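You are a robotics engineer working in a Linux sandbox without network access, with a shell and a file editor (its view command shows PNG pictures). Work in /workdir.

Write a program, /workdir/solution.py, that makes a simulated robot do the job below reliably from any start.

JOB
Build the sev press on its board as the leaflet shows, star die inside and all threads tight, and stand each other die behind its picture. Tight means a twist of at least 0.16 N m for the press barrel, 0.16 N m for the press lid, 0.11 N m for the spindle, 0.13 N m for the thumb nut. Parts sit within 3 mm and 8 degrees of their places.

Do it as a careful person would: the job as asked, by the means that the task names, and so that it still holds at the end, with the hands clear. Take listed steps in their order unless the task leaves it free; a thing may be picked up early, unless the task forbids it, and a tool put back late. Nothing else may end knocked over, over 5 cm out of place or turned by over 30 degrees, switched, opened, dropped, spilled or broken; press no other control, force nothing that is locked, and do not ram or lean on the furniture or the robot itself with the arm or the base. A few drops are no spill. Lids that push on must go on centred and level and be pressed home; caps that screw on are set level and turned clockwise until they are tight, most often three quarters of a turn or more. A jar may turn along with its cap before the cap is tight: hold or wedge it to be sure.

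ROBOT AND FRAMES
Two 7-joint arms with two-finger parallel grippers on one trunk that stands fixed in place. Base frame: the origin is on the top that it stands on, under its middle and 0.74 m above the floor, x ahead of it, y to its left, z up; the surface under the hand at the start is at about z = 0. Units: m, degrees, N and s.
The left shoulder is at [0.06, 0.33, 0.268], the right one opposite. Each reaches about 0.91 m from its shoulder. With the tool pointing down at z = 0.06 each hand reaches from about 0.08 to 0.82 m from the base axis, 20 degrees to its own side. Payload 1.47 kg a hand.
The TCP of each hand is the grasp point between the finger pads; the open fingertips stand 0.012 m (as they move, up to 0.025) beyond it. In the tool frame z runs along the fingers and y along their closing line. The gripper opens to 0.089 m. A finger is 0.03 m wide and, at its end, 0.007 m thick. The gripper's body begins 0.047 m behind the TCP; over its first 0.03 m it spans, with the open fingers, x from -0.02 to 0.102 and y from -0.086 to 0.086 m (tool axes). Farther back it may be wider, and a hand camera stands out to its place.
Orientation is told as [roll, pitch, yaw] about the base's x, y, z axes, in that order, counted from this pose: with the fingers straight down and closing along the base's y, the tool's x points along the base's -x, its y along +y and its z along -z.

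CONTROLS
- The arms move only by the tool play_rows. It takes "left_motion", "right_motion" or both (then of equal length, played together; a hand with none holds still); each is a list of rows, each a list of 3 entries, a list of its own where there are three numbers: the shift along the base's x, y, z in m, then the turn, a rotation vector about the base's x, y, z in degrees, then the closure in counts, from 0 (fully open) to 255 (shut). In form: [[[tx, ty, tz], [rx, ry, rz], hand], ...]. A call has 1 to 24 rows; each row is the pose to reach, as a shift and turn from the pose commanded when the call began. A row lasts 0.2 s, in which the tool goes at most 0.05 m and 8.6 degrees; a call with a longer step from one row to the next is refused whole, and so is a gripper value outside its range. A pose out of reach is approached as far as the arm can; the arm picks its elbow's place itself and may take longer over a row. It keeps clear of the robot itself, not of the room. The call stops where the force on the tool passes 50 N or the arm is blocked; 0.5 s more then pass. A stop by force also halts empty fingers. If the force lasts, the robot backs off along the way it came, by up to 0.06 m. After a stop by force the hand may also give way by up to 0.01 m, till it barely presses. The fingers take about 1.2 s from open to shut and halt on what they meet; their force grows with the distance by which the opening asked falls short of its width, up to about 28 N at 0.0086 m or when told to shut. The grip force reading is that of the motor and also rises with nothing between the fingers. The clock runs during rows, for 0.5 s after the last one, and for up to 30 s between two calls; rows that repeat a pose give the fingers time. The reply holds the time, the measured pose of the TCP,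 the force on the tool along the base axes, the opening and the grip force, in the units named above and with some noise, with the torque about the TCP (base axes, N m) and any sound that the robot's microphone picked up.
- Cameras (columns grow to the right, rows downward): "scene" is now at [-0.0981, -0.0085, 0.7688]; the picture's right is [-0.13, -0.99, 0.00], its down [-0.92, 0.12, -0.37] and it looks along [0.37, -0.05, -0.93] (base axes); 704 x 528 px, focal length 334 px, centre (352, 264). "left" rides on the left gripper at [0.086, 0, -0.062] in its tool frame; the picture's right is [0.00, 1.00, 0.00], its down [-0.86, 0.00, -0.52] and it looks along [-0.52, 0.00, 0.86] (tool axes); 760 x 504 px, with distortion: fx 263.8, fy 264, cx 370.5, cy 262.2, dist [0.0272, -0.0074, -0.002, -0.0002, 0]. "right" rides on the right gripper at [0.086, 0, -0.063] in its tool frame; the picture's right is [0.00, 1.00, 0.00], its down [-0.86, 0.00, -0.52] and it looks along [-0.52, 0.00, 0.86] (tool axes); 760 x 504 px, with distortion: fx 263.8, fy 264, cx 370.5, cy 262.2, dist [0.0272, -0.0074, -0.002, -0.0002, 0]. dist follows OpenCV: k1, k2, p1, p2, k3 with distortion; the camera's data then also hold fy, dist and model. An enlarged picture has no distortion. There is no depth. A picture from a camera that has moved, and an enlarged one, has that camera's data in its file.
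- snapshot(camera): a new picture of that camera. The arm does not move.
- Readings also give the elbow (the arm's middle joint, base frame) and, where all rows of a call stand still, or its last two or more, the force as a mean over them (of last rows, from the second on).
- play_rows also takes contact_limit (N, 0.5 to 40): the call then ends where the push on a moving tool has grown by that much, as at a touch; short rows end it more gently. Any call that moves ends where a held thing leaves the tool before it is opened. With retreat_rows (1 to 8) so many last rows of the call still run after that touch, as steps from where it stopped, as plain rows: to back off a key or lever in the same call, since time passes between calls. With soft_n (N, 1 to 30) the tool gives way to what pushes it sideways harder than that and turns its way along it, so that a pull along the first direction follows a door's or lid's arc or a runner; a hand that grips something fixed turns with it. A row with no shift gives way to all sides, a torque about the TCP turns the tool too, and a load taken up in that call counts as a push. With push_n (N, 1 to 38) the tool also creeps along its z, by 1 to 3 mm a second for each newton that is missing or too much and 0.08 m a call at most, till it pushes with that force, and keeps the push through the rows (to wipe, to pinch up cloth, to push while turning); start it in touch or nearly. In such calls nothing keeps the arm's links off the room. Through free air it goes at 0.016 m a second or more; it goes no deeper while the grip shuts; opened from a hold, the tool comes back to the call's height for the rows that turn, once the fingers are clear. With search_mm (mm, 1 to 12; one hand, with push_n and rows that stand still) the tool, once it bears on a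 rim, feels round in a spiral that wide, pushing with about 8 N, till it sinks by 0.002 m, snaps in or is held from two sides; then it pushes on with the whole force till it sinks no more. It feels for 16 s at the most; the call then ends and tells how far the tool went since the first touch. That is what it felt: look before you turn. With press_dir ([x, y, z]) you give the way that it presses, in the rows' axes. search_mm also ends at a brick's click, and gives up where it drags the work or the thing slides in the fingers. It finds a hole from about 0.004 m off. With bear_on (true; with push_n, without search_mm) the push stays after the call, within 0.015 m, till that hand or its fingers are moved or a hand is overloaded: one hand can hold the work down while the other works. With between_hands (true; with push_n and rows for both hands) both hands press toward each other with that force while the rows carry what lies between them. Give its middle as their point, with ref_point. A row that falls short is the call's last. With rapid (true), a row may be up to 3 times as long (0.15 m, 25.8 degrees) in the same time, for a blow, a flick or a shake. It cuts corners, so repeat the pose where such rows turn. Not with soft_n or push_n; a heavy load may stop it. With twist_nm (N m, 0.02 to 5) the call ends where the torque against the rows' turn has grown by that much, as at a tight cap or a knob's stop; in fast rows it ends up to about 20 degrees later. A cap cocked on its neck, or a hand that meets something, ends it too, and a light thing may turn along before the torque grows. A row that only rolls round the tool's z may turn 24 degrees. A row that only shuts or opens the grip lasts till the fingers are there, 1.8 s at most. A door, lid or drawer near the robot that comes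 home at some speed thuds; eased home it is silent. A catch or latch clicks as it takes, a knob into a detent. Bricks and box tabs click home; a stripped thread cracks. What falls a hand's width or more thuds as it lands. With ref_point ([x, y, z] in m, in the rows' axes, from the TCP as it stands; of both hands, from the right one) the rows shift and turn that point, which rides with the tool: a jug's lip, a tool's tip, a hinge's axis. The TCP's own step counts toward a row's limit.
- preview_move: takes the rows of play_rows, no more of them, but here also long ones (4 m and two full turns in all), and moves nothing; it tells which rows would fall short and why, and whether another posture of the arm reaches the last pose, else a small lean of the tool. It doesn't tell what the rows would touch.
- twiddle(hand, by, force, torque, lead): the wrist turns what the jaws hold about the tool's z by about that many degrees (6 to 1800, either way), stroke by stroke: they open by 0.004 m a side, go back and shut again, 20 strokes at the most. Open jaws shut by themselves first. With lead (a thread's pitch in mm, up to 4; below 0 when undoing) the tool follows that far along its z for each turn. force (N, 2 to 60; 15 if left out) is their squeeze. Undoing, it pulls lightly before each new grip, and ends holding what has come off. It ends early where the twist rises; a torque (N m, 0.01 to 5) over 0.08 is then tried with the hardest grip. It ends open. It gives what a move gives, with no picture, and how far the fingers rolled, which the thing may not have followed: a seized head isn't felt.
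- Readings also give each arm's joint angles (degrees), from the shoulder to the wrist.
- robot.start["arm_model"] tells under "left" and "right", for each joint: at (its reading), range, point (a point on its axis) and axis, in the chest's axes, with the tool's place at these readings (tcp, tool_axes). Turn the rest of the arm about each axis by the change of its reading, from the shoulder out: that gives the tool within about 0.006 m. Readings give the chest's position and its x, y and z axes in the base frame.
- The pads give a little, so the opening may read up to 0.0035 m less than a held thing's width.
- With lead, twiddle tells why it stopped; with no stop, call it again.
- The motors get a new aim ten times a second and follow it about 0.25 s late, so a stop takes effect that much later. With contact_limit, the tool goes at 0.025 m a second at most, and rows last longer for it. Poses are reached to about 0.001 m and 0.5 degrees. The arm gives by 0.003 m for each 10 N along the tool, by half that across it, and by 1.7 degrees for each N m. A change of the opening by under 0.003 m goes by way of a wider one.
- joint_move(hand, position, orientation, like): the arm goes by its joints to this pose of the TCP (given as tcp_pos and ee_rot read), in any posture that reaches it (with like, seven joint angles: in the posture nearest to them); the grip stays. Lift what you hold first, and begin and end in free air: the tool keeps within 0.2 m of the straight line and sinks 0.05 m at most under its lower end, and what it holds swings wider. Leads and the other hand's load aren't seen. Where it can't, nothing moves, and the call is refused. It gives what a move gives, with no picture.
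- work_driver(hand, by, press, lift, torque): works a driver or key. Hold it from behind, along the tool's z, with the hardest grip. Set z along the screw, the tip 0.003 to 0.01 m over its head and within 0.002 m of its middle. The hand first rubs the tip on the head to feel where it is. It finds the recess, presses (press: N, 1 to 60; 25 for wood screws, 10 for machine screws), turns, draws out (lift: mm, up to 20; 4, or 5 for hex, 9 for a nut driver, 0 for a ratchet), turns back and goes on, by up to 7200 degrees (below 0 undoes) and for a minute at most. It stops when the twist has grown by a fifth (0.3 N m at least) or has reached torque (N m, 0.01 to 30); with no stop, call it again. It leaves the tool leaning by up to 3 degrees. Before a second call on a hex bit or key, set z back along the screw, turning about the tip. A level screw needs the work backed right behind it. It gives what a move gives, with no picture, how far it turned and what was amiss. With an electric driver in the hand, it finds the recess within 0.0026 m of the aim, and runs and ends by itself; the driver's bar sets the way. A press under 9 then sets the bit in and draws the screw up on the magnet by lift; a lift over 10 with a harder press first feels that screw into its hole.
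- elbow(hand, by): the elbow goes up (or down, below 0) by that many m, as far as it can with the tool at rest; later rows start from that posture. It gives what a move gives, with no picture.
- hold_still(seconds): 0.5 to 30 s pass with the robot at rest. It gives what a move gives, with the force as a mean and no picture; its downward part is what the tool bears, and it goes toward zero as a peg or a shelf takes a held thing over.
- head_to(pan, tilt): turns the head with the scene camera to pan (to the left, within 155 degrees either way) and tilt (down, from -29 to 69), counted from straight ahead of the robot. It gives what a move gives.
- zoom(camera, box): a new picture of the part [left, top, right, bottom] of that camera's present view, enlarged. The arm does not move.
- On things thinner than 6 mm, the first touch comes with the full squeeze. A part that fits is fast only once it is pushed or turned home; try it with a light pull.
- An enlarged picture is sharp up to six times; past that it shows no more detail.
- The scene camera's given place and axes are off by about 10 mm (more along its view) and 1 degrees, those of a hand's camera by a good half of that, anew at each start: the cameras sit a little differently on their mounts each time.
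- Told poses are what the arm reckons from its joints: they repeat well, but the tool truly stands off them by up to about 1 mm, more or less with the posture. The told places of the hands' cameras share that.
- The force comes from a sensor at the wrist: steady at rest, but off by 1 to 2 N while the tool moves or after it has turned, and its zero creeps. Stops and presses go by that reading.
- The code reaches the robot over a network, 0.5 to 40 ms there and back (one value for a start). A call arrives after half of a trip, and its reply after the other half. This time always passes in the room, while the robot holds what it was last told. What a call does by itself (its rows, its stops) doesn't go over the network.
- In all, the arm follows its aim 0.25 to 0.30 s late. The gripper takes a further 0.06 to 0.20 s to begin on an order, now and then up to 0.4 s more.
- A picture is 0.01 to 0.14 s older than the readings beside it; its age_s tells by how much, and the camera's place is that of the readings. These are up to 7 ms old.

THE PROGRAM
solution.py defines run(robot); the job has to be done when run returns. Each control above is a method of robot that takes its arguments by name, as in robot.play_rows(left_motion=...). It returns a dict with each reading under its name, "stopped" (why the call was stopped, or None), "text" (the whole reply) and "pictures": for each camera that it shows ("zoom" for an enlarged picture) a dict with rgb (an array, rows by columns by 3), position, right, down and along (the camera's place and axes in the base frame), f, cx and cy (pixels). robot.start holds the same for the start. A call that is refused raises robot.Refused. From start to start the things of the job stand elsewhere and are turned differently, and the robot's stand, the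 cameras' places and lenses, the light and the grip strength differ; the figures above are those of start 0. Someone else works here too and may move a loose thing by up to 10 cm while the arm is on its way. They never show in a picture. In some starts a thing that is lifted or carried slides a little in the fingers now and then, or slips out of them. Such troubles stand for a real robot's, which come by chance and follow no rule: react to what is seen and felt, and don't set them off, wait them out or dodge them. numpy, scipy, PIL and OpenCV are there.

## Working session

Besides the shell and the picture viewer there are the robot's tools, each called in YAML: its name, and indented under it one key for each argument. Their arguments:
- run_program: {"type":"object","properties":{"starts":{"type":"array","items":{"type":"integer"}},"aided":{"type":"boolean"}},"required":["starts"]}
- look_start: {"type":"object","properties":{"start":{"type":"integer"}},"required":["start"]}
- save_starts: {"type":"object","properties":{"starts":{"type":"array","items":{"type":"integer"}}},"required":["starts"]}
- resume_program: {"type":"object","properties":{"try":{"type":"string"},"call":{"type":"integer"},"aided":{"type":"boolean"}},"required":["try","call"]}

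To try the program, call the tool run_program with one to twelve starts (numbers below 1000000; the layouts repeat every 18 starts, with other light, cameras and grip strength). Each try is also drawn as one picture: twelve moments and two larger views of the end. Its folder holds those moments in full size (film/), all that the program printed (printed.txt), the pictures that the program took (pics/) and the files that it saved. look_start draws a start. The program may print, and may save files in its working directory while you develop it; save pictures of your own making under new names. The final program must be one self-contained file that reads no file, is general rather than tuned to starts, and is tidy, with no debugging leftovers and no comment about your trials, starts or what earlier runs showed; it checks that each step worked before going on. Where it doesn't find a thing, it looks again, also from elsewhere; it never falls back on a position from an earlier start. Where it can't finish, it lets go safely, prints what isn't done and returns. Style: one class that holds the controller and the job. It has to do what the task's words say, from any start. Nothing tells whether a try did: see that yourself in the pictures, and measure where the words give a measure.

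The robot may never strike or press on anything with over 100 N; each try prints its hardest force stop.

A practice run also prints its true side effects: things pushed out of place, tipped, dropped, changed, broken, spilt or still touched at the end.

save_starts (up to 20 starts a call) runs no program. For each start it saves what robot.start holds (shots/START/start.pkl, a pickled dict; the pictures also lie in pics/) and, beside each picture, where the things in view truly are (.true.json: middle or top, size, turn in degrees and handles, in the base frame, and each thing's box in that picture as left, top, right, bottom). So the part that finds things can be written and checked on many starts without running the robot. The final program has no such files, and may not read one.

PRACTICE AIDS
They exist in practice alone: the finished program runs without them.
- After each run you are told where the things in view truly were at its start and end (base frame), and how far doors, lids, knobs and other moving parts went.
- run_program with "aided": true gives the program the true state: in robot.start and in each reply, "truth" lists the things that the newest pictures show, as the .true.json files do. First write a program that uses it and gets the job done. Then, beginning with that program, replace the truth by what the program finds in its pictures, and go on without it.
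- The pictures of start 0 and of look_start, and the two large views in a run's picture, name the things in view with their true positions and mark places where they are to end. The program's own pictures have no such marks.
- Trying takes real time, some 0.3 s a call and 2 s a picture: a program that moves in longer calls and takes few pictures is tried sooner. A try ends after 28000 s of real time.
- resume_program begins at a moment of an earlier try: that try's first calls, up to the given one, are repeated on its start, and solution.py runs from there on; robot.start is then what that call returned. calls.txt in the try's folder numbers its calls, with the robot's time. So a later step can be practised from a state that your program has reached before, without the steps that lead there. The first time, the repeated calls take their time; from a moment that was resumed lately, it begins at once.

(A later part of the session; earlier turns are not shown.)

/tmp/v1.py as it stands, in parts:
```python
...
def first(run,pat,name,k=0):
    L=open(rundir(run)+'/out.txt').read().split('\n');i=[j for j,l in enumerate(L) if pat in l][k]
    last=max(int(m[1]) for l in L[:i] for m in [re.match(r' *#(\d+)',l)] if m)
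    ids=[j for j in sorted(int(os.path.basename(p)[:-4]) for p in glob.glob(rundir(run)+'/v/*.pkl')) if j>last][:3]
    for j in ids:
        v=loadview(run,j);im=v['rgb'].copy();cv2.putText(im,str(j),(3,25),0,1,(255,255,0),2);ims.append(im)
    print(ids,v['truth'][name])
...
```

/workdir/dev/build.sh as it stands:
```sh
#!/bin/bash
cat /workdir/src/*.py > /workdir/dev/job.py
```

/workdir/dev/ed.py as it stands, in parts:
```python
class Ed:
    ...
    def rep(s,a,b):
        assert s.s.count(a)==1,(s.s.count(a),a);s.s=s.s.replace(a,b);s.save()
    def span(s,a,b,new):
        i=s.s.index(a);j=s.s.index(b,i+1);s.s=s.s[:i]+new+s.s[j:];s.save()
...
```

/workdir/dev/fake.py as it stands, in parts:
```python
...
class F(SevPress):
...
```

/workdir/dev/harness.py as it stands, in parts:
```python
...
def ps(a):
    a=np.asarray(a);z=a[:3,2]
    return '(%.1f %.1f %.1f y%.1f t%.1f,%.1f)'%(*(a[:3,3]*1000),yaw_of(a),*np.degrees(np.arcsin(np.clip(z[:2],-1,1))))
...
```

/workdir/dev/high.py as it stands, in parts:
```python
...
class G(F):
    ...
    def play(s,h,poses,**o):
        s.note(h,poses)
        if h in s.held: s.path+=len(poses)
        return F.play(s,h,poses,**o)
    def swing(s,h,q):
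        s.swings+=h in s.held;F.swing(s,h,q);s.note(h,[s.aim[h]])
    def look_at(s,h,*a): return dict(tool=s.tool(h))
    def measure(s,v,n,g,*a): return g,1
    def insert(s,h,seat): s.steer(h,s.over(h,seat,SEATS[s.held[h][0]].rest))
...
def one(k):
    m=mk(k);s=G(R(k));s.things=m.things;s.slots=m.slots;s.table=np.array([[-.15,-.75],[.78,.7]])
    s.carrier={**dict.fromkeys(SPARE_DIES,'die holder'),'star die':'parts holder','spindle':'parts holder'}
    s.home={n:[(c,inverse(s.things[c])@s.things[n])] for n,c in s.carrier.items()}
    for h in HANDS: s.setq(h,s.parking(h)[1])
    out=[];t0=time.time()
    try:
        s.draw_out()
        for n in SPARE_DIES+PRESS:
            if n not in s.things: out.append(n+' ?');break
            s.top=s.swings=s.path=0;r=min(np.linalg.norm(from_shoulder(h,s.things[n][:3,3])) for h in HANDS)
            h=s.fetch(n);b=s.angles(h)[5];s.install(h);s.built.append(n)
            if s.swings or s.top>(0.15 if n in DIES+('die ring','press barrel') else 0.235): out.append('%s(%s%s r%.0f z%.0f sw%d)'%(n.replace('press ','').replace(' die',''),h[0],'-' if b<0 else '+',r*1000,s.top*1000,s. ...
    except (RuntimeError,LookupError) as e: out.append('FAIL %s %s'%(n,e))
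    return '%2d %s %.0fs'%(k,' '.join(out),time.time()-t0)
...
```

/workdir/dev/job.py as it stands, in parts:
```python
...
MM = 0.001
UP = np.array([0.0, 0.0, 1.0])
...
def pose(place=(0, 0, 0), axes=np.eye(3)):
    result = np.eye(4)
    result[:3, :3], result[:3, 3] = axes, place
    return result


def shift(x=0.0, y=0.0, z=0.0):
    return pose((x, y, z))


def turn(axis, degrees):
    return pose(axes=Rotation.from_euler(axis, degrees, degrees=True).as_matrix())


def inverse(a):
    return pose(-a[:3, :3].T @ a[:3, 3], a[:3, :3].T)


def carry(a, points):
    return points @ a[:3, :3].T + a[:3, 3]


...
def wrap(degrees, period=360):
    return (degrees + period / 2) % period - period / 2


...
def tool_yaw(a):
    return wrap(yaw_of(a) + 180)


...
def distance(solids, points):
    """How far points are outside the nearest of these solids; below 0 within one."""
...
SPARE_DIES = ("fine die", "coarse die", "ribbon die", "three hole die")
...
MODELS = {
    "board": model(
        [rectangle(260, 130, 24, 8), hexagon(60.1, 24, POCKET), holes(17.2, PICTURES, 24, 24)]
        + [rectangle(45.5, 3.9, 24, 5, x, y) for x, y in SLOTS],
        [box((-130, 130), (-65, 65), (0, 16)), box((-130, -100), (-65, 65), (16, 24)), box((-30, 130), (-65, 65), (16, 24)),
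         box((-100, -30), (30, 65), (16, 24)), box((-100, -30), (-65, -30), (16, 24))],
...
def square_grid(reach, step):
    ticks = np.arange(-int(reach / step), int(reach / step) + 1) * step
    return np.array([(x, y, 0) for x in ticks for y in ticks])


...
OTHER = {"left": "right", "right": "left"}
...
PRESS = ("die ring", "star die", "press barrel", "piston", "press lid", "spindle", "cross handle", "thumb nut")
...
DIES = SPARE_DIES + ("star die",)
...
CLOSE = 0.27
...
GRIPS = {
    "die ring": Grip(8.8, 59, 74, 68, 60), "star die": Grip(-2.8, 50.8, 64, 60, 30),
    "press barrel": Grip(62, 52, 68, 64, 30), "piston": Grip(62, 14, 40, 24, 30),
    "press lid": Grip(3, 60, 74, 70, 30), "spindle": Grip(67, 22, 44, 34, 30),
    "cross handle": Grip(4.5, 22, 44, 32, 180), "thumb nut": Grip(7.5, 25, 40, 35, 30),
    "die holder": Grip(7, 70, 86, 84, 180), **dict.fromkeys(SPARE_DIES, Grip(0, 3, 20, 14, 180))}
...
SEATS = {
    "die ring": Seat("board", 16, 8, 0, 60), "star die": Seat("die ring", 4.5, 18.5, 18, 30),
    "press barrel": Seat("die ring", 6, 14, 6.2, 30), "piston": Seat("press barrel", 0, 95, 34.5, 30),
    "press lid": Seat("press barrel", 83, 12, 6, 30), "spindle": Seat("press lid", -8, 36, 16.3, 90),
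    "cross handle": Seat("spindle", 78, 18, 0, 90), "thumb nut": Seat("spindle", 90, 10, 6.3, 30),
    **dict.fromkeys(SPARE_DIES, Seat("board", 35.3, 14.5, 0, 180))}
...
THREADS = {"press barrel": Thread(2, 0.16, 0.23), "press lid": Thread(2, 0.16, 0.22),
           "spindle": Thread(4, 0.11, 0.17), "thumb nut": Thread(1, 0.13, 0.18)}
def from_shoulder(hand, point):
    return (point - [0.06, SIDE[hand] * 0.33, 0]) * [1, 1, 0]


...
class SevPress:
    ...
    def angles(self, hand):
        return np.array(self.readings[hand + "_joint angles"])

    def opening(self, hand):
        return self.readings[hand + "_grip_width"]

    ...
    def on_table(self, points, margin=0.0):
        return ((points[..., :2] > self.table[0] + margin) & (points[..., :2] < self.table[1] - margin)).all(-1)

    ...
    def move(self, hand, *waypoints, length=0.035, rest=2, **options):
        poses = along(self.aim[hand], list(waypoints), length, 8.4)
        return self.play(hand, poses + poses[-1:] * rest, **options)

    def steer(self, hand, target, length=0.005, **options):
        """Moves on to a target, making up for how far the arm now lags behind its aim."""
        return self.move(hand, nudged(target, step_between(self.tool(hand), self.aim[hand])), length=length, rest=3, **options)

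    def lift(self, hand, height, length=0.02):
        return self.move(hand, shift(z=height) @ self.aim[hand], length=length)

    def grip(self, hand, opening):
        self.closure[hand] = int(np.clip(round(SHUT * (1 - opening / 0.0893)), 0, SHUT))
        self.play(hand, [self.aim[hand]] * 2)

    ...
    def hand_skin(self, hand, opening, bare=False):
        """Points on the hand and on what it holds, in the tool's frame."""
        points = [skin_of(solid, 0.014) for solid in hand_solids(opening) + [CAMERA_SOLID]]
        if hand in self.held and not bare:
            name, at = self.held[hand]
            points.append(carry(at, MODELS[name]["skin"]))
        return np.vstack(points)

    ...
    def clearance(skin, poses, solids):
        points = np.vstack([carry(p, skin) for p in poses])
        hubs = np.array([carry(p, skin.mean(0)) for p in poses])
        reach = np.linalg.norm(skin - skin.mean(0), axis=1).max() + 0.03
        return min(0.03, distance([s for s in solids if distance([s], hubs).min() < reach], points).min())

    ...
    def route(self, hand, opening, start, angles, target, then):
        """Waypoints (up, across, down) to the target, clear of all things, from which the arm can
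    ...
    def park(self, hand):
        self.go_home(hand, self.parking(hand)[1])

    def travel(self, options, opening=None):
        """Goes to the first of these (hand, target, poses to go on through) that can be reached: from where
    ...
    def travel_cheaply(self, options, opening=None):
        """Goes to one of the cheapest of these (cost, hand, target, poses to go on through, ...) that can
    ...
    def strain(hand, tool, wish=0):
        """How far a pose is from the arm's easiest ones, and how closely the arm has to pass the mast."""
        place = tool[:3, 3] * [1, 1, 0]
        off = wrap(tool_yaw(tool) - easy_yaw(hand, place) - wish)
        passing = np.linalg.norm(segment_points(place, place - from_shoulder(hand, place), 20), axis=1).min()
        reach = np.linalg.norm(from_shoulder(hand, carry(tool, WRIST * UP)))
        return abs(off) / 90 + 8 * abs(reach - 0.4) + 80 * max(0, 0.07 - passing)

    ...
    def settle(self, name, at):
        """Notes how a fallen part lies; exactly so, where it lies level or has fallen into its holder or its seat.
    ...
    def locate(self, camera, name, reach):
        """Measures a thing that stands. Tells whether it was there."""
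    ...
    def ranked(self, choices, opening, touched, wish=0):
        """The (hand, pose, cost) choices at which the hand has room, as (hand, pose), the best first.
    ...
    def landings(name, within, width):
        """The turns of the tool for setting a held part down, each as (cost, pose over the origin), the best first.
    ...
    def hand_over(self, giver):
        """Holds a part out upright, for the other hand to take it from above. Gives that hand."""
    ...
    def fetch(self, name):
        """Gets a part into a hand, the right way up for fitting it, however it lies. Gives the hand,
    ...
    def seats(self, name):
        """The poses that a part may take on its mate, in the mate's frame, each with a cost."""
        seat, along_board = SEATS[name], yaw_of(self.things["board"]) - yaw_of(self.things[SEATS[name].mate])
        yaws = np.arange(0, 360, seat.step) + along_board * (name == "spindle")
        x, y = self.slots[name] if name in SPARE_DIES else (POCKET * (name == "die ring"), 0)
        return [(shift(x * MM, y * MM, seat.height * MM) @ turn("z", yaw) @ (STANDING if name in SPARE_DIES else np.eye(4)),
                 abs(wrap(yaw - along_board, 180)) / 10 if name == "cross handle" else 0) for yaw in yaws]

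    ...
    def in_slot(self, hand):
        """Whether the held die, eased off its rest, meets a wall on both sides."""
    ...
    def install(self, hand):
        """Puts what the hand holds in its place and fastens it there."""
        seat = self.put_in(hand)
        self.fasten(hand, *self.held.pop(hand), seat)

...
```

```bash
cd /workdir/dev; cat ed.py; python3 - <<'E'
from ed import Ed
e=Ed('e')
e.rep('''    def parking(self, hand):
''','''    def gets_to(self, hand, target, then):
        """Whether the arm gets to a target, and on through the poses `then`, without a change of posture."""
        way = self.route(hand, self.opening(hand), self.aim[hand], self.angles(hand), target, then)
        return way is not None and self.in_reach(hand, way + then)

    def parking(self, hand):
''')
f=Ed('f')
f.span('    def set_down(self, hand):','    def hand_over(self, giver):','''    def ways_down(self, hand):
        """The options for taking what the hand holds to a free spot of the table, as upright as can be, the cheapest first."""
        name, within = self.held[hand]
        width, options = self.opening(hand) / MM, []
        spots = square_grid(0.56, 0.04)
        spots = spots[(spots[:, 0] > 0.19) & self.on_table(spots, 0.12)
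                      & (distance(self.solids(), spots + 0.01 * UP) > MODELS[name]["radius"] + 0.04)
                      & (np.linalg.norm(from_shoulder(hand, spots), axis=1) > CLOSE)]
        for (cost, landing), spot, yaw in itertools.product(self.landings(name, within, width), spots, range(0, 360, 45)):
            tool = pose(spot) @ turn("z", yaw) @ landing
            options.append((cost + self.strain(hand, tool) + 2 * np.linalg.norm(spot - self.aim[hand][:3, 3]), tool))
        skin, solids = self.hand_skin(hand, (width + 12) * MM), self.solids()
        return [(cost, hand, shift(z=0.04) @ tool, [tool, tool @ shift(z=-0.07)])
                for cost, tool in sorted(options, key=lambda option: option[0])[:400]
                if self.clearance(skin, [tool, tool @ shift(z=-0.07)], solids) > 0.02]

    def set_down(self, hand, options=None):
        """Puts what the hand holds on a free spot of the table."""
        chosen = self.travel_cheaply(options or self.ways_down(hand))
        if chosen is None:
            raise RuntimeError(f"can't find room to set down the {self.held[hand][0]}")
        self.steer(hand, shift(z=-0.001) @ chosen[3][0], contact_limit=3)
        del self.held[hand]
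        self.grip(hand, self.opening(hand) + 0.012)
        self.move(hand, self.aim[hand] @ shift(z=-0.07), length=0.008)

''')
f.rep('''    def bring(self, hand):
        """Carries what the hand holds over its seat. Gives the seat in its mate's frame."""
        name, within = self.held[hand]
        mate, _, entry, _, _ = SEATS[name]
        for _ in range(3):
            choices = [(hand, self.things[mate] @ at @ inverse(within), cost) for at, cost in self.seats(name)]
            beneath = [part for part in self.built if part in PRESS and name in PRESS]
            choices = self.ranked(choices, GRIPS[name].leaving, ["board", *beneath], 60 * (name in THREADS))
            number = self.travel([(hand, shift(z=(entry + 25) * MM) @ tool, [tool]) for hand, tool in choices])
            if number is None:
                raise LookupError(f"the {hand} hand can't reach the place of the {name}")
            seat = inverse(self.things[mate]) @ choices[number][1] @ within
''','''    def ways_in(self, hand):
        """The options for taking what the hand holds over its seat, the best first."""
        name, within = self.held[hand]
        mate, _, entry, _, _ = SEATS[name]
        choices = [(hand, self.things[mate] @ at @ inverse(within), cost) for at, cost in self.seats(name)]
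        beneath = [part for part in self.built if part in PRESS and name in PRESS]
        return [(hand, shift(z=(entry + 25) * MM) @ tool, [tool])
                for _, tool in self.ranked(choices, GRIPS[name].leaving, ["board", *beneath], 60 * (name in THREADS))]

    def bring(self, hand):
        """Carries what the hand holds over its seat. Gives the seat in its mate's frame."""
        name, within = self.held[hand]
        for _ in range(3):
            options = self.ways_in(hand)
            number = self.travel(options)
            if number is None:
                raise LookupError(f"the {hand} hand can't reach the place of the {name}")
            seat = inverse(self.things[SEATS[name].mate]) @ options[number][2][0] @ within
''')
f.rep('''    def fit(self, name):
        """Fits a part, and before it its mate if that has been taken out again. One that has fallen
        onto its thread is screwed down from there."""
        mate = SEATS[name].mate
        if mate in SEATS and mate not in self.carrier:
            self.fit(mate)
        hand = self.fetch(name)
''','''    def move_die(self, hand):
        """Stands the held die in a slot of its holder that another has left, if it goes in."""
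        name, within = self.held[hand]
        for holder, slot in (self.home[other][0] for other in SPARE_DIES if other in self.built):
            tool = self.things[holder] @ slot @ inverse(within)
            option = hand, shift(z=0.035) @ tool, [tool]
            if self.gets_to(*option) and self.travel([option]) is not None and self.locate(hand, holder, 0.004):
                tool = self.things[holder] @ slot @ inverse(within)
                self.steer(hand, shift(z=0.018) @ tool, contact_limit=5)
                self.steer(hand, shift(z=-0.001) @ tool, length=0.002, contact_limit=4)
                if (self.tool(hand) - tool)[2, 3] < 0.002 or self.in_slot(hand):
                    del self.held[hand]
                    self.things[name], self.carrier[name] = self.things[holder] @ slot, holder
                    self.home[name].append((holder, slot))
                    self.grip(hand, GRIPS[name].leaving * MM)
                self.lift(hand, 0.045, length=0.01)
                return

    def put_aside(self, hand):
        """Stands the held part farther from the shoulder, if the arm gets there as it is. Tells whether it did."""
        name, within = self.held[hand]
        if name in SPARE_DIES:
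            self.move_die(hand)
            return hand not in self.held
        upright = [way for way in self.ways_down(hand) if (way[2] @ within)[2, 2] > 0.9999]
        chosen = next((way for way in upright[:60] if self.gets_to(*way[1:])), None)
        if chosen:
            self.set_down(hand, [chosen])
            at = self.last_seen[name]
            self.settle(name, shift(z=-carry(at, MODELS[name]["skin"])[:, 2].min()) @ at)
        return hand not in self.held

    def fit(self, name):
        """Fits a part, and before it its mate if that has been taken out again. One that was taken with the wrist
        bent over, which then can't reach its seat, is put aside and taken anew: to bend the wrist back would swing
        it high over the table. One that has fallen onto its thread is screwed down from there."""
        mate = SEATS[name].mate
        if mate in SEATS and mate not in self.carrier:
            self.fit(mate)
        hand = self.fetch(name)
        if hand and self.angles(hand)[5] < 0 and not any(self.gets_to(*way) for way in self.ways_in(hand)) and self.put_aside(hand):
            self.park(hand)
            hand = self.fetch(name)
''')
E
cd ..; dev/build.sh; sed -i "s/^QUIET={/QUIET={'ways_down','ways_in','gets_to',/" dev/harness.py
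python3 - <<'E'
import re
s=open('/workdir/dev/high.py').read()
s=s.replace("h=s.fetch(n);b=s.angles(h)[5];s.install(h);s.built.append(n)","s.tag='';s.fit(n);s.built.append(n)")
s=s.replace("if s.swings or s.top>(0.15 if n in DIES+('die ring','press barrel') else 0.235): out.append('%s(%s%s r%.0f z%.0f sw%d)'%(n.replace('press ','').replace(' die',''),h[0],'-' if b<0 else '+',r*1000,s.top*1000,s.swings))",
"if s.swings or '-' in s.tag or s.top>(0.15 if n in DIES+('die ring','press barrel') else 0.25): out.append('%s(%s r%.0f z%.0f sw%d)'%(n.replace('press ','').replace(' die',''),s.tag,r*1000,s.top*1000,s.swings))")
s=s.replace("    def look_at(","""    def fetch(s,n):
        h=F.fetch(s,n);s.tag+=h[0]+('-' if s.angles(h)[5]<0 else '+');return h
    def put_aside(s,h):
        n=s.held[h][0];r=F.put_aside(s,h);s.tag+='[%s]'%(ps(s.things[n]) if r else 'no');return r
    def in_reach(s,h,w):
        return F.in_reach(s,h,w) and np.linalg.norm(from_shoulder(OTHER[h],w[-1][:3,3]))>0.2 and np.linalg.norm(from_shoulder(h,w[-1][:3,3]))>(0.2 if s.angles(h)[5]>0 else 0)
    def look_at(""")
open('/workdir/dev/high.py','w').write(s)
E
time python3 dev/high.py "range(18)"
```

```text
class Ed:
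    def __init__(s,f): s.p='/workdir/src/'+{'a':'a_geometry','b':'b_models','c':'c_vision','d':'d_arm','e':'e_controller','f':'f_job'}[f]+'.py';s.s=open(s.p).read()
    def rep(s,a,b):
        assert s.s.count(a)==1,(s.s.count(a),a);s.s=s.s.replace(a,b);s.save()
    def span(s,a,b,new):
        i=s.s.index(a);j=s.s.index(b,i+1);s.s=s.s[:i]+new+s.s[j:];s.save()
    def save(s):
        open(s.p,'w').write(s.s)
        import os;os.system('/workdir/dev/build.sh')
 0 coarse(r- r151 z74 sw0) FAIL ribbon die can't raise the right arm 4s
 1 barrel(l- r135 z86 sw0) piston(l- r253 z167 sw0) 9s
 2 coarse(r- r183 z74 sw0) piston(l-[(147.0 216.0 0.0 y174.0 t0.0,0.0)]l- r143 z582 sw6) 17s
 3 coarse(r- r152 z99 sw0) FAIL star die can't get at the star die 27s
 4 thumb nut(l-[(204.0 335.0 0.0 y-54.0 t0.0,0.0)]l- r144 z591 sw6) 24s
 5 FAIL die ring the left hand can't reach the place of the die ring 19s
 6 coarse(r- r175 z74 sw0) FAIL ribbon die can't raise the right arm 2s
 7 coarse(r- r173 z74 sw0) FAIL ribbon die can't raise the right arm 2s
 8 die ring(l-[(120.0 198.0 0.0 y42.0 t0.0,0.0)]l- r145 z576 sw6) 14s
 9 FAIL star die can't get at the star die 19s
10 coarse(r- r152 z74 sw0) FAIL ribbon die can't raise the right arm 1s
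11 star(r-[no] r176 z578 sw6) 50s
12 lid(l-[(159.0 197.0 0.0 y123.0 t0.0,0.0)]l- r166 z572 sw6) 18s
13 coarse(r- r149 z99 sw0) die ring(l-[(152.0 213.0 0.0 y-25.0 t0.0,0.0)]l- r149 z574 sw6) 19s
14 coarse(r-[(277.0 -206.6 29.4 y-93.0 t-87.0,3.0)]l+ r162 z89 sw0) 6s
15 thumb nut(l- r198 z247 sw0) 9s
16 barrel(l-[(155.0 192.0 0.0 y-82.0 t0.0,0.0)]l- r168 z577 sw6) 17s
17 coarse(r- r183 z74 sw0) FAIL ribbon die can't raise the right arm 2s
real	2m14.870s
user	4m11.650s
sys	0m6.522s
```

```bash
cd /workdir
diff <(cat /tmp/src_051/*.py) solution.py && echo "solution.py is the 051 version"
python3 - <<'E'
s=open('/workdir/dev/high.py').read()
s=s.replace("        return F.play(s,h,poses,**o)","        F.play(s,h,poses,**o)\n        if h in s.held: s.last_seen[s.held[h][0]]=s.tool(h)@s.held[h][1]")
i=s.index("        return F.in_reach(s,h,w)");j=s.index("\n",i)
s=s[:i]+"        p=w[-1][:3,3]\n        return p[2]>0.27 or F.in_reach(s,h,w) and np.linalg.norm(from_shoulder(OTHER[h],p))>0.17 and np.linalg.norm(from_shoulder(h,p))>(0.19 if s.angles(h)[5]>0 else 0)"+s[j:]
open('/workdir/dev/high.py','w').write(s)
E
time python3 dev/high.py "range(18)"
```

```text
solution.py is the 051 version
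 0 coarse(r- r151 z74 sw0) lid(l-[(440.0 200.0 0.0 y-144.6 t0.0,0.0)]l+ r149 z167 sw0) 14s
 1 barrel(l- r135 z86 sw0) piston(l- r253 z167 sw0) 8s
 2 piston(l-[(440.0 320.0 0.0 y-120.0 t0.0,0.0)]l+ r143 z167 sw0) 12s
 3 coarse(r- r152 z99 sw0) star(r-[(360.0 -560.0 1.5 y21.9 t0.0,0.0)]r+ r186 z134 sw0) 24s
 4 thumb nut(l-[(440.0 240.0 0.0 y-78.2 t0.0,0.0)]l+ r144 z247 sw0) 12s
 5  3s
 6 star(r-[no] r138 z578 sw6) barrel(l-[(440.0 360.0 0.0 y60.0 t0.0,0.0)]l+ r152 z86 sw0) lid(l-[(400.0 520.0 0.0 y-121.3 t0.0,0.0)]l+ r175 z167 sw0) thumb nut(l-[(440.0 240.0 0.0 y-10.3 t0.0,0.0)]l+ r135 z247 sw0) 92s
 7 star(r-[(320.0 -560.0 1.5 y92.8 t0.0,0.0)]r+ r185 z143 sw0) 39s
 8 die ring(l-[(440.0 440.0 0.0 y120.0 t0.0,0.0)]l+ r145 z99 sw0) 8s
 9 FAIL cross handle the right hand can't reach the place of the cross handle 4s
10 coarse(r- r152 z74 sw0) 4s
11  3s
12 lid(l-[(440.0 440.0 0.0 y-161.3 t0.0,0.0)]l+ r166 z167 sw0) 12s
13 coarse(r- r149 z99 sw0) die ring(l-[(440.0 200.0 0.0 y-15.0 t0.0,0.0)]l+ r149 z120 sw0) 13s
14 coarse(r-[(277.0 -206.6 29.4 y-93.0 t-87.0,3.0)]l+ r162 z89 sw0) 4s
15  6s
16 barrel(l-[(440.0 240.0 0.0 y-43.3 t0.0,0.0)]l+ r168 z86 sw0) 12s
17 lid(l-[(440.0 280.0 0.0 y54.0 t0.0,0.0)]l+ r139 z167 sw0) FAIL thumb nut the right hand can't reach the place of the thumb nut 14s
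real	2m26.020s
user	4m34.414s
sys	0m7.467s
```

```bash
cd /workdir/dev; python3 - <<'E'
from ed import Ed
f=Ed('f')
f.rep('''    def ways_down(self, hand):
        """The options for taking what the hand holds to a free spot of the table, as upright as can be, the cheapest first."""''',
'''    def ways_down(self, hand, effort):
        """The options for taking what the hand holds to a free spot of the table, as upright as can be,
        the cheapest first. effort gives the cost of a pose of the tool."""''')
f.rep("options.append((cost + self.strain(hand, tool) + 2 * np.linalg.norm(spot - self.aim[hand][:3, 3]), tool))",
      "options.append((cost + effort(tool) + 2 * np.linalg.norm(spot - self.aim[hand][:3, 3]), tool))")
f.rep("chosen = self.travel_cheaply(options or self.ways_down(hand))",
      "chosen = self.travel_cheaply(options or self.ways_down(hand, lambda tool: self.strain(hand, tool)))")
f.rep('''        upright = [way for way in self.ways_down(hand) if (way[2] @ within)[2, 2] > 0.9999]
        chosen = next((way for way in upright[:60] if self.gets_to(*way[1:])), None)
''','''        ways = self.ways_down(hand, lambda tool: abs(wrap(tool_yaw(tool) - tool_yaw(self.aim[hand]))) / 900)
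        upright = [way for way in ways if (way[2] @ within)[2, 2] > 0.9999]
        chosen = next((way for way in upright[:80] if self.gets_to(*way[1:])), None)
''')
E
cd ..; time python3 dev/high.py "[0,2,3,4,6,7,8,12,13,16]"; cat > /tmp/d9.py <<'E'
import sys;sys.path.insert(0,'/workdir/dev')
import high
from high import *
o=G.in_reach
def ir(s,h,w):
    r=o(s,h,w)
    if not r and h in s.held: print('  no',s.held[h][0],ps(w[-1]),F.in_reach(s,h,w),s.angles(h).round())
    return r
G.in_reach=ir
ot=G.travel
def tv(s,op,*a):
    r=ot(s,op,*a)
    if r is None: print('travel none',len(op),[ps(x[1]) for x in op[:4]],s.held and list(s.held.values())[0][0],s.angles(op[0][0]).round() if op else '')
    return r
G.travel=tv
print(one(9))
E
python3 /tmp/d9.py
```

```text
 0 coarse(r- r151 z74 sw0) lid(l-[(320.0 200.0 0.0 y-165.0 t0.0,0.0)]l+ r149 z167 sw0) 15s
 2 piston(l-[(360.0 320.0 0.0 y-156.8 t0.0,0.0)]l+ r143 z167 sw0) 10s
 3 coarse(r- r152 z99 sw0) star(r-[(320.0 -560.0 1.5 y-75.0 t0.0,0.0)]r+ r186 z112 sw0) 25s
 4 thumb nut(l-[(360.0 320.0 0.0 y-60.0 t0.0,0.0)]l+ r144 z247 sw0) 12s
 6 star(r-[(320.0 -480.0 1.5 y-105.0 t0.0,0.0)]r+ r138 z143 sw0) barrel(l-[(360.0 360.0 0.0 y42.6 t0.0,0.0)]l+ r152 z86 sw0) lid(l-[(280.0 520.0 0.0 y-105.0 t0.0,0.0)]l+ r175 z167 sw0) thumb nut(l-[(320.0 240.0 0.0 y-10.3 t0.0,0.0)]l+ r135 z247 sw0) 40s
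 7 star(r-[(280.0 -520.0 1.5 y-105.0 t0.0,0.0)]r+ r185 z143 sw0) 18s
 8 die ring(l-[(360.0 320.0 0.0 y117.3 t0.0,0.0)]l+ r145 z99 sw0) 11s
12 lid(l-[(360.0 320.0 0.0 y153.7 t0.0,0.0)]l+ r166 z167 sw0) 14s
13 coarse(r- r149 z99 sw0) die ring(l-[(400.0 200.0 0.0 y-15.0 t0.0,0.0)]l+ r149 z120 sw0) 9s
16 barrel(l-[(360.0 280.0 0.0 y-43.3 t0.0,0.0)]l+ r168 z111 sw0) 10s
travel none 4 ['(338.0 135.0 247.5 y90.0 t-0.0,-0.0)', '(338.0 135.0 247.5 y-90.0 t0.0,0.0)', '(338.0 135.0 247.5 y0.0 t-0.0,0.0)', '(338.0 135.0 247.5 y-180.0 t0.0,-0.0)'] cross handle [ 57.  60.  29.  59. -27.  67. -51.]
 9 FAIL cross handle the right hand can't reach the place of the cross handle 3s
real	1m27.106s
user	2m38.338s
sys	0m4.583s
```

```bash
cd /workdir; dev/build.sh; awk 'length>132' dev/job.py; printf "import sys; sys.path.insert(0,'/workdir/dev')\nfrom full import run\n" > solution.py; cat dev/rs.sh
```

```text
#!/bin/bash
for d in /workdir/runs/$(printf %03d $1)_*; do echo "== $(basename $d)"; grep 'TROUBLE\|^FOUND\|^RESULT\|^SLIP\|CHECKPOINT.*\(dropped\|trouble\|failed\)\|^real\|REFUSED\|> hand_over\|> pick_up\|> drag\|> set_down\|> examine\|PRINT\|^[A-Za-z]*Error' $d/out.txt | sed 's/CHECKPOINT//; s/ real [0-9]*$//; s/press //; s/LookupError//; s/^ *> //; s/^examine.*/ex/; s/^pick_up.*/pick/; s/TROUBLE.*slipped out.*/slipped/; s/ trouble$//; s/PRINT The is built.*/DONE/; s/^FOUND [a-z ]* err/FOUND/; s/  */ /g' | uniq -c | sed 's/^ *1 //; s/^ *//' | tr '\n' ';' | sed 's/;SLIP/\n SLIP/g'; echo; done
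```

run_program:
  starts: [92,93,96,97,100,122]
  aided: true

```text
start 92: the program ran to its end; ended at 1209 s after 580 calls; force stops 1, the hardest at 50 N; side effects: none; picture: runs/052_start92/film.png
truly, at the start (base frame, m): press board middle [0.311, 0.012, 0.012], turned -112.0 degrees; die ring middle [0.298, 0.338, 0.01], turned -17.0 degrees; fine die middle [0.34, -0.215, 0.029], turned -66.0 degrees; coarse die middle [0.231, -0.264, 0.029], turned -66.0 degrees; ribbon die middle [0.395, -0.19, 0.029], turned -66.0 degrees; three hole die middle [0.286, -0.24, 0.029], turned -66.0 degrees; star die middle [0.26, -0.363, 0.026], turned -94.0 degrees; piston middle [0.147, 0.216, 0.037], turned 174.0 degrees; cross handle middle [0.324, 0.195, 0.008], turned 3.0 degrees; press barrel middle [0.487, 0.343, 0.048], turned 177.0 degrees; press lid middle [0.497, 0.04, 0.014], turned 83.0 degrees; spindle middle [0.34, -0.368, 0.062], turned -94.0 degrees; thumb nut middle [0.257, 0.253, 0.01], turned 160.0 degrees; die holder middle [0.313, -0.227, 0.009], turned -66.0 degrees; parts holder middle [0.3, -0.366, 0.02], turned -94.0 degrees; sev press leaflet middle [0.658, 0.003, 0.133], turned -94.0 degrees
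truly, at the end (base frame, m): press board middle [0.308, 0.013, 0.012], turned -110.0 degrees; die ring middle [0.33, 0.074, 0.026], turned -52.0 degrees; fine die middle [0.337, -0.024, 0.036], turned -110.0 degrees; coarse die middle [0.315, -0.087, 0.036], turned -110.0 degrees; ribbon die middle [0.284, -0.004, 0.036], turned 70.0 degrees; three hole die middle [0.261, -0.067, 0.036], turned -110.0 degrees; cross handle middle [0.331, 0.074, 0.182], turned -112.0 degrees; press barrel middle [0.33, 0.074, 0.07], turned -177.0 degrees; press lid middle [0.33, 0.074, 0.12], turned 160.0 degrees; spindle middle [0.33, 0.074, 0.147], turned 69.0 degrees; thumb nut middle [0.33, 0.074, 0.196], turned -36.0 degrees; parts holder middle [0.3, -0.366, 0.02], turned -94.0 degrees; die holder middle [0.313, -0.227, 0.009], turned -66.0 degrees

start 93: the program ran to its end; ended at 1003 s after 468 calls; force stops 0; side effects: none; picture: runs/052_start93/film.png
truly, at the start (base frame, m): press board middle [0.35, -0.127, 0.012], turned -94.0 degrees; die ring middle [0.484, 0.241, 0.01], turned 98.0 degrees; fine die middle [0.302, -0.323, 0.029], turned -85.0 degrees; coarse die middle [0.183, -0.333, 0.029], turned -85.0 degrees; ribbon die middle [0.362, -0.318, 0.029], turned -85.0 degrees; three hole die middle [0.242, -0.328, 0.029], turned -85.0 degrees; star die middle [0.179, -0.473, 0.026], turned -82.0 degrees; piston middle [0.232, -0.103, 0.037], turned 9.0 degrees; cross handle middle [0.356, 0.159, 0.008], turned -88.0 degrees; press barrel middle [0.133, 0.091, 0.048], turned 77.0 degrees; press lid middle [0.225, 0.246, 0.014], turned 118.0 degrees; spindle middle [0.258, -0.463, 0.062], turned -82.0 degrees; thumb nut middle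 [0.253, 0.107, 0.01], turned -166.0 degrees; sev press leaflet middle [0.551, -0.12, 0.133], turned -94.0 degrees; die holder middle [0.272, -0.326, 0.009], turned -85.0 degrees; parts holder middle [0.218, -0.468, 0.02], turned -82.0 degrees
truly, at the end (base frame, m): press board middle [0.349, -0.127, 0.012], turned -94.0 degrees; die ring middle [0.354, -0.062, 0.026], turned 84.0 degrees; fine die middle [0.388, -0.154, 0.036], turned 86.0 degrees; coarse die middle [0.384, -0.222, 0.036], turned -93.0 degrees; ribbon die middle [0.331, -0.151, 0.036], turned 86.0 degrees; three hole die middle [0.326, -0.218, 0.036], turned -94.0 degrees; star die middle [0.354, -0.062, 0.021], turned 27.0 degrees; piston middle [0.353, -0.062, 0.059], turned 10.0 degrees; cross handle middle [0.353, -0.062, 0.183], turned -90.0 degrees; press barrel middle [0.354, -0.062, 0.07], turned 122.0 degrees; press lid middle [0.354, -0.062, 0.12], turned 177.0 degrees; spindle middle [0.354, -0.062, 0.147], turned 89.0 degrees; thumb nut middle [0.354, -0.062, 0.196], turned -148.0 degrees; parts holder middle [0.218, -0.468, 0.02], turned -82.0 degrees; die holder middle [0.303, -0.327, 0.009], turned -86.0 degrees; header post middle [0.363, 0.79, 0.099], turned -90.0 degrees

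start 96: the program ran to its end; ended at 1213 s after 615 calls; force stops 0; side effects: none; picture: runs/052_start96/film.png
truly, at the start (base frame, m): press board middle [0.218, -0.03, 0.012], turned -93.0 degrees; die ring middle [0.378, 0.315, 0.01], turned 5.0 degrees; fine die middle [0.318, -0.218, 0.029], turned -88.0 degrees; coarse die middle [0.198, -0.222, 0.029], turned -88.0 degrees; ribbon die middle [0.378, -0.216, 0.029], turned -88.0 degrees; three hole die middle [0.258, -0.22, 0.029], turned -88.0 degrees; star die middle [0.199, -0.329, 0.026], turned -97.0 degrees; piston middle [0.354, -0.042, 0.037], turned 77.0 degrees; cross handle middle [0.366, 0.192, 0.008], turned -134.0 degrees; press barrel middle [0.167, 0.222, 0.048], turned 13.0 degrees; press lid middle [0.189, 0.448, 0.014], turned -103.0 degrees; spindle middle [0.278, -0.338, 0.062], turned -97.0 degrees; thumb nut middle [0.189, 0.289, 0.01], turned -9.0 degrees; sev press leaflet middle [0.541, -0.137, 0.133], turned -97.0 degrees; die holder middle [0.288, -0.219, 0.009], turned -88.0 degrees; parts holder middle [0.238, -0.333, 0.02], turned -97.0 degrees
truly, at the end (base frame, m): press board middle [0.217, -0.033, 0.012], turned -93.0 degrees; die ring middle [0.221, 0.032, 0.026], turned -36.0 degrees; fine die middle [0.256, -0.06, 0.036], turned -93.0 degrees; coarse die middle [0.252, -0.127, 0.036], turned -93.0 degrees; ribbon die middle [0.199, -0.057, 0.036], turned -93.0 degrees; three hole die middle [0.195, -0.124, 0.036], turned -93.0 degrees; piston middle [0.221, 0.033, 0.059], turned 104.0 degrees; cross handle middle [0.221, 0.032, 0.182], turned 85.0 degrees; press barrel middle [0.221, 0.032, 0.07], turned 52.0 degrees; press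 lid middle [0.221, 0.032, 0.12], turned -143.0 degrees; spindle middle [0.221, 0.032, 0.147], turned -3.0 degrees; thumb nut middle [0.221, 0.032, 0.196], turned -9.0 degrees; parts holder middle [0.238, -0.333, 0.02], turned -97.0 degrees; die holder middle [0.287, -0.219, 0.009], turned -88.0 degrees

start 97: the program ran to its end; ended at 1008 s after 462 calls; force stops 0; side effects: none; picture: runs/052_start97/film.png
truly, at the start (base frame, m): press board middle [0.311, -0.025, 0.012], turned -107.0 degrees; die ring middle [0.37, 0.386, 0.01], turned 0.0 degrees; fine die middle [0.336, -0.253, 0.029], turned -89.0 degrees; coarse die middle [0.216, -0.255, 0.029], turned -89.0 degrees; ribbon die middle [0.396, -0.251, 0.029], turned -89.0 degrees; three hole die middle [0.276, -0.254, 0.029], turned -89.0 degrees; star die middle [0.238, -0.38, 0.026], turned -117.0 degrees; piston middle [0.582, 0.17, 0.037], turned 140.0 degrees; cross handle middle [0.459, -0.029, 0.008], turned 96.0 degrees; press barrel middle [0.562, 0.314, 0.048], turned -84.0 degrees; press lid middle [0.325, 0.199, 0.014], turned 113.0 degrees; spindle middle [0.309, -0.417, 0.062], turned -117.0 degrees; thumb nut middle [0.275, 0.27, 0.01], turned 169.0 degrees; sev press leaflet middle [0.618, -0.095, 0.133], turned -86.0 degrees; die holder middle [0.306, -0.253, 0.009], turned -89.0 degrees; parts holder middle [0.274, -0.398, 0.02], turned -117.0 degrees
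truly, at the end (base frame, m): press board middle [0.312, -0.025, 0.012], turned -107.0 degrees; die ring middle [0.331, 0.038, 0.026], turned -50.0 degrees; fine die middle [0.342, -0.061, 0.036], turned -107.0 degrees; coarse die middle [0.323, -0.124, 0.036], turned -108.0 degrees; ribbon die middle [0.288, -0.043, 0.036], turned -107.0 degrees; three hole die middle [0.267, -0.107, 0.036], turned -107.0 degrees; piston middle [0.33, 0.038, 0.059], turned -5.0 degrees; cross handle middle [0.331, 0.037, 0.183], turned 74.0 degrees; press barrel middle [0.331, 0.038, 0.07], turned -73.0 degrees; press lid middle [0.331, 0.038, 0.12], turned 170.0 degrees; spindle middle [0.331, 0.038, 0.147], turned -14.0 degrees; thumb nut middle [0.331, 0.038, 0.196], turned -159.0 degrees; parts holder middle [0.274, -0.398, 0.02], turned -117.0 degrees; die holder middle [0.305, -0.253, 0.009], turned -89.0 degrees

start 100: the program ran to its end; ended at 1344 s after 701 calls; force stops 0; side effects: none; picture: runs/052_start100/film.png
truly, at the start (base frame, m): press board middle [0.265, -0.089, 0.012], turned -89.0 degrees; die ring middle [0.389, 0.121, 0.01], turned -24.0 degrees; fine die middle [0.3, -0.294, 0.029], turned -93.0 degrees; coarse die middle [0.18, -0.287, 0.029], turned -93.0 degrees; ribbon die middle [0.36, -0.297, 0.029], turned -93.0 degrees; three hole die middle [0.24, -0.29, 0.029], turned -93.0 degrees; star die middle [0.247, -0.428, 0.026], turned -75.0 degrees; piston middle [0.122, -0.079, 0.037], turned 81.0 degrees; cross handle middle [0.397, -0.029, 0.008], turned -112.0 degrees; press barrel middle [0.382, 0.248, 0.048], turned 152.0 degrees; press lid middle [0.228, 0.212, 0.014], turned -158.0 degrees; spindle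 middle [0.324, -0.407, 0.062], turned -75.0 degrees; thumb nut middle [0.425, 0.353, 0.01], turned 55.0 degrees; sev press leaflet middle [0.602, -0.019, 0.133], turned -94.0 degrees; die holder middle [0.27, -0.292, 0.009], turned -93.0 degrees; parts holder middle [0.286, -0.417, 0.02], turned -75.0 degrees
truly, at the end (base frame, m): press board middle [0.265, -0.089, 0.012], turned -89.0 degrees; die ring middle [0.264, -0.024, 0.026], turned -91.0 degrees; fine die middle [0.306, -0.114, 0.035], turned -89.0 degrees; coarse die middle [0.308, -0.18, 0.035], turned -88.0 degrees; ribbon die middle [0.249, -0.114, 0.035], turned -89.0 degrees; three hole die middle [0.25, -0.181, 0.035], turned -89.0 degrees; cross handle middle [0.264, -0.024, 0.182], turned -86.0 degrees; press barrel middle [0.264, -0.024, 0.07], turned 174.0 degrees; press lid middle [0.264, -0.024, 0.12], turned -118.0 degrees; spindle middle [0.264, -0.024, 0.147], turned 92.0 degrees; thumb nut middle [0.264, -0.024, 0.196], turned -39.0 degrees; parts holder middle [0.286, -0.417, 0.02], turned -75.0 degrees; die holder middle [0.293, -0.284, 0.009], turned -92.0 degrees

start 122: the program ran to its end; ended at 1185 s after 566 calls; force stops 0; side effects: none; picture: runs/052_start122/film.png
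truly, at the start (base frame, m): press board middle [0.323, -0.063, 0.012], turned 8.0 degrees; die ring middle [0.406, 0.126, 0.01], turned -8.0 degrees; fine die middle [0.277, -0.206, 0.029], turned -93.0 degrees; coarse die middle [0.157, -0.199, 0.029], turned -93.0 degrees; ribbon die middle [0.337, -0.21, 0.029], turned -93.0 degrees; three hole die middle [0.217, -0.203, 0.029], turned -93.0 degrees; star die middle [0.366, -0.371, 0.026], turned -79.0 degrees; piston middle [0.176, 0.165, 0.037], turned -43.0 degrees; cross handle middle [0.28, 0.109, 0.008], turned 89.0 degrees; press barrel middle [0.281, 0.386, 0.048], turned -96.0 degrees; press lid middle [0.396, 0.247, 0.014], turned -158.0 degrees; spindle middle [0.444, -0.355, 0.062], turned -79.0 degrees; thumb nut middle [0.485, 0.11, 0.01], turned 135.0 degrees; parts holder middle [0.405, -0.363, 0.02], turned -79.0 degrees; die holder middle [0.247, -0.205, 0.009], turned -93.0 degrees; sev press leaflet middle [0.652, -0.098, 0.133], turned -91.0 degrees
truly, at the end (base frame, m): press board middle [0.324, -0.064, 0.012], turned 9.0 degrees; die ring middle [0.26, -0.074, 0.026], turned -54.0 degrees; fine die middle [0.343, -0.022, 0.036], turned 8.0 degrees; coarse die middle [0.409, -0.011, 0.035], turned -171.0 degrees; ribbon die middle [0.351, -0.077, 0.036], turned -171.0 degrees; three hole die middle [0.417, -0.067, 0.035], turned 8.0 degrees; cross handle middle [0.26, -0.074, 0.182], turned 9.0 degrees; press barrel middle [0.26, -0.074, 0.07], turned -109.0 degrees; press lid middle [0.26, -0.074, 0.119], turned -136.0 degrees; spindle middle [0.26, -0.074, 0.146], turned 9.0 degrees; thumb nut middle [0.26, -0.074, 0.196], turned -77.0 degrees; parts holder middle [0.405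, -0.363, 0.02], turned -79.0 degrees; die holder middle [0.247, -0.205, 0.009], turned -93.0 degrees
```

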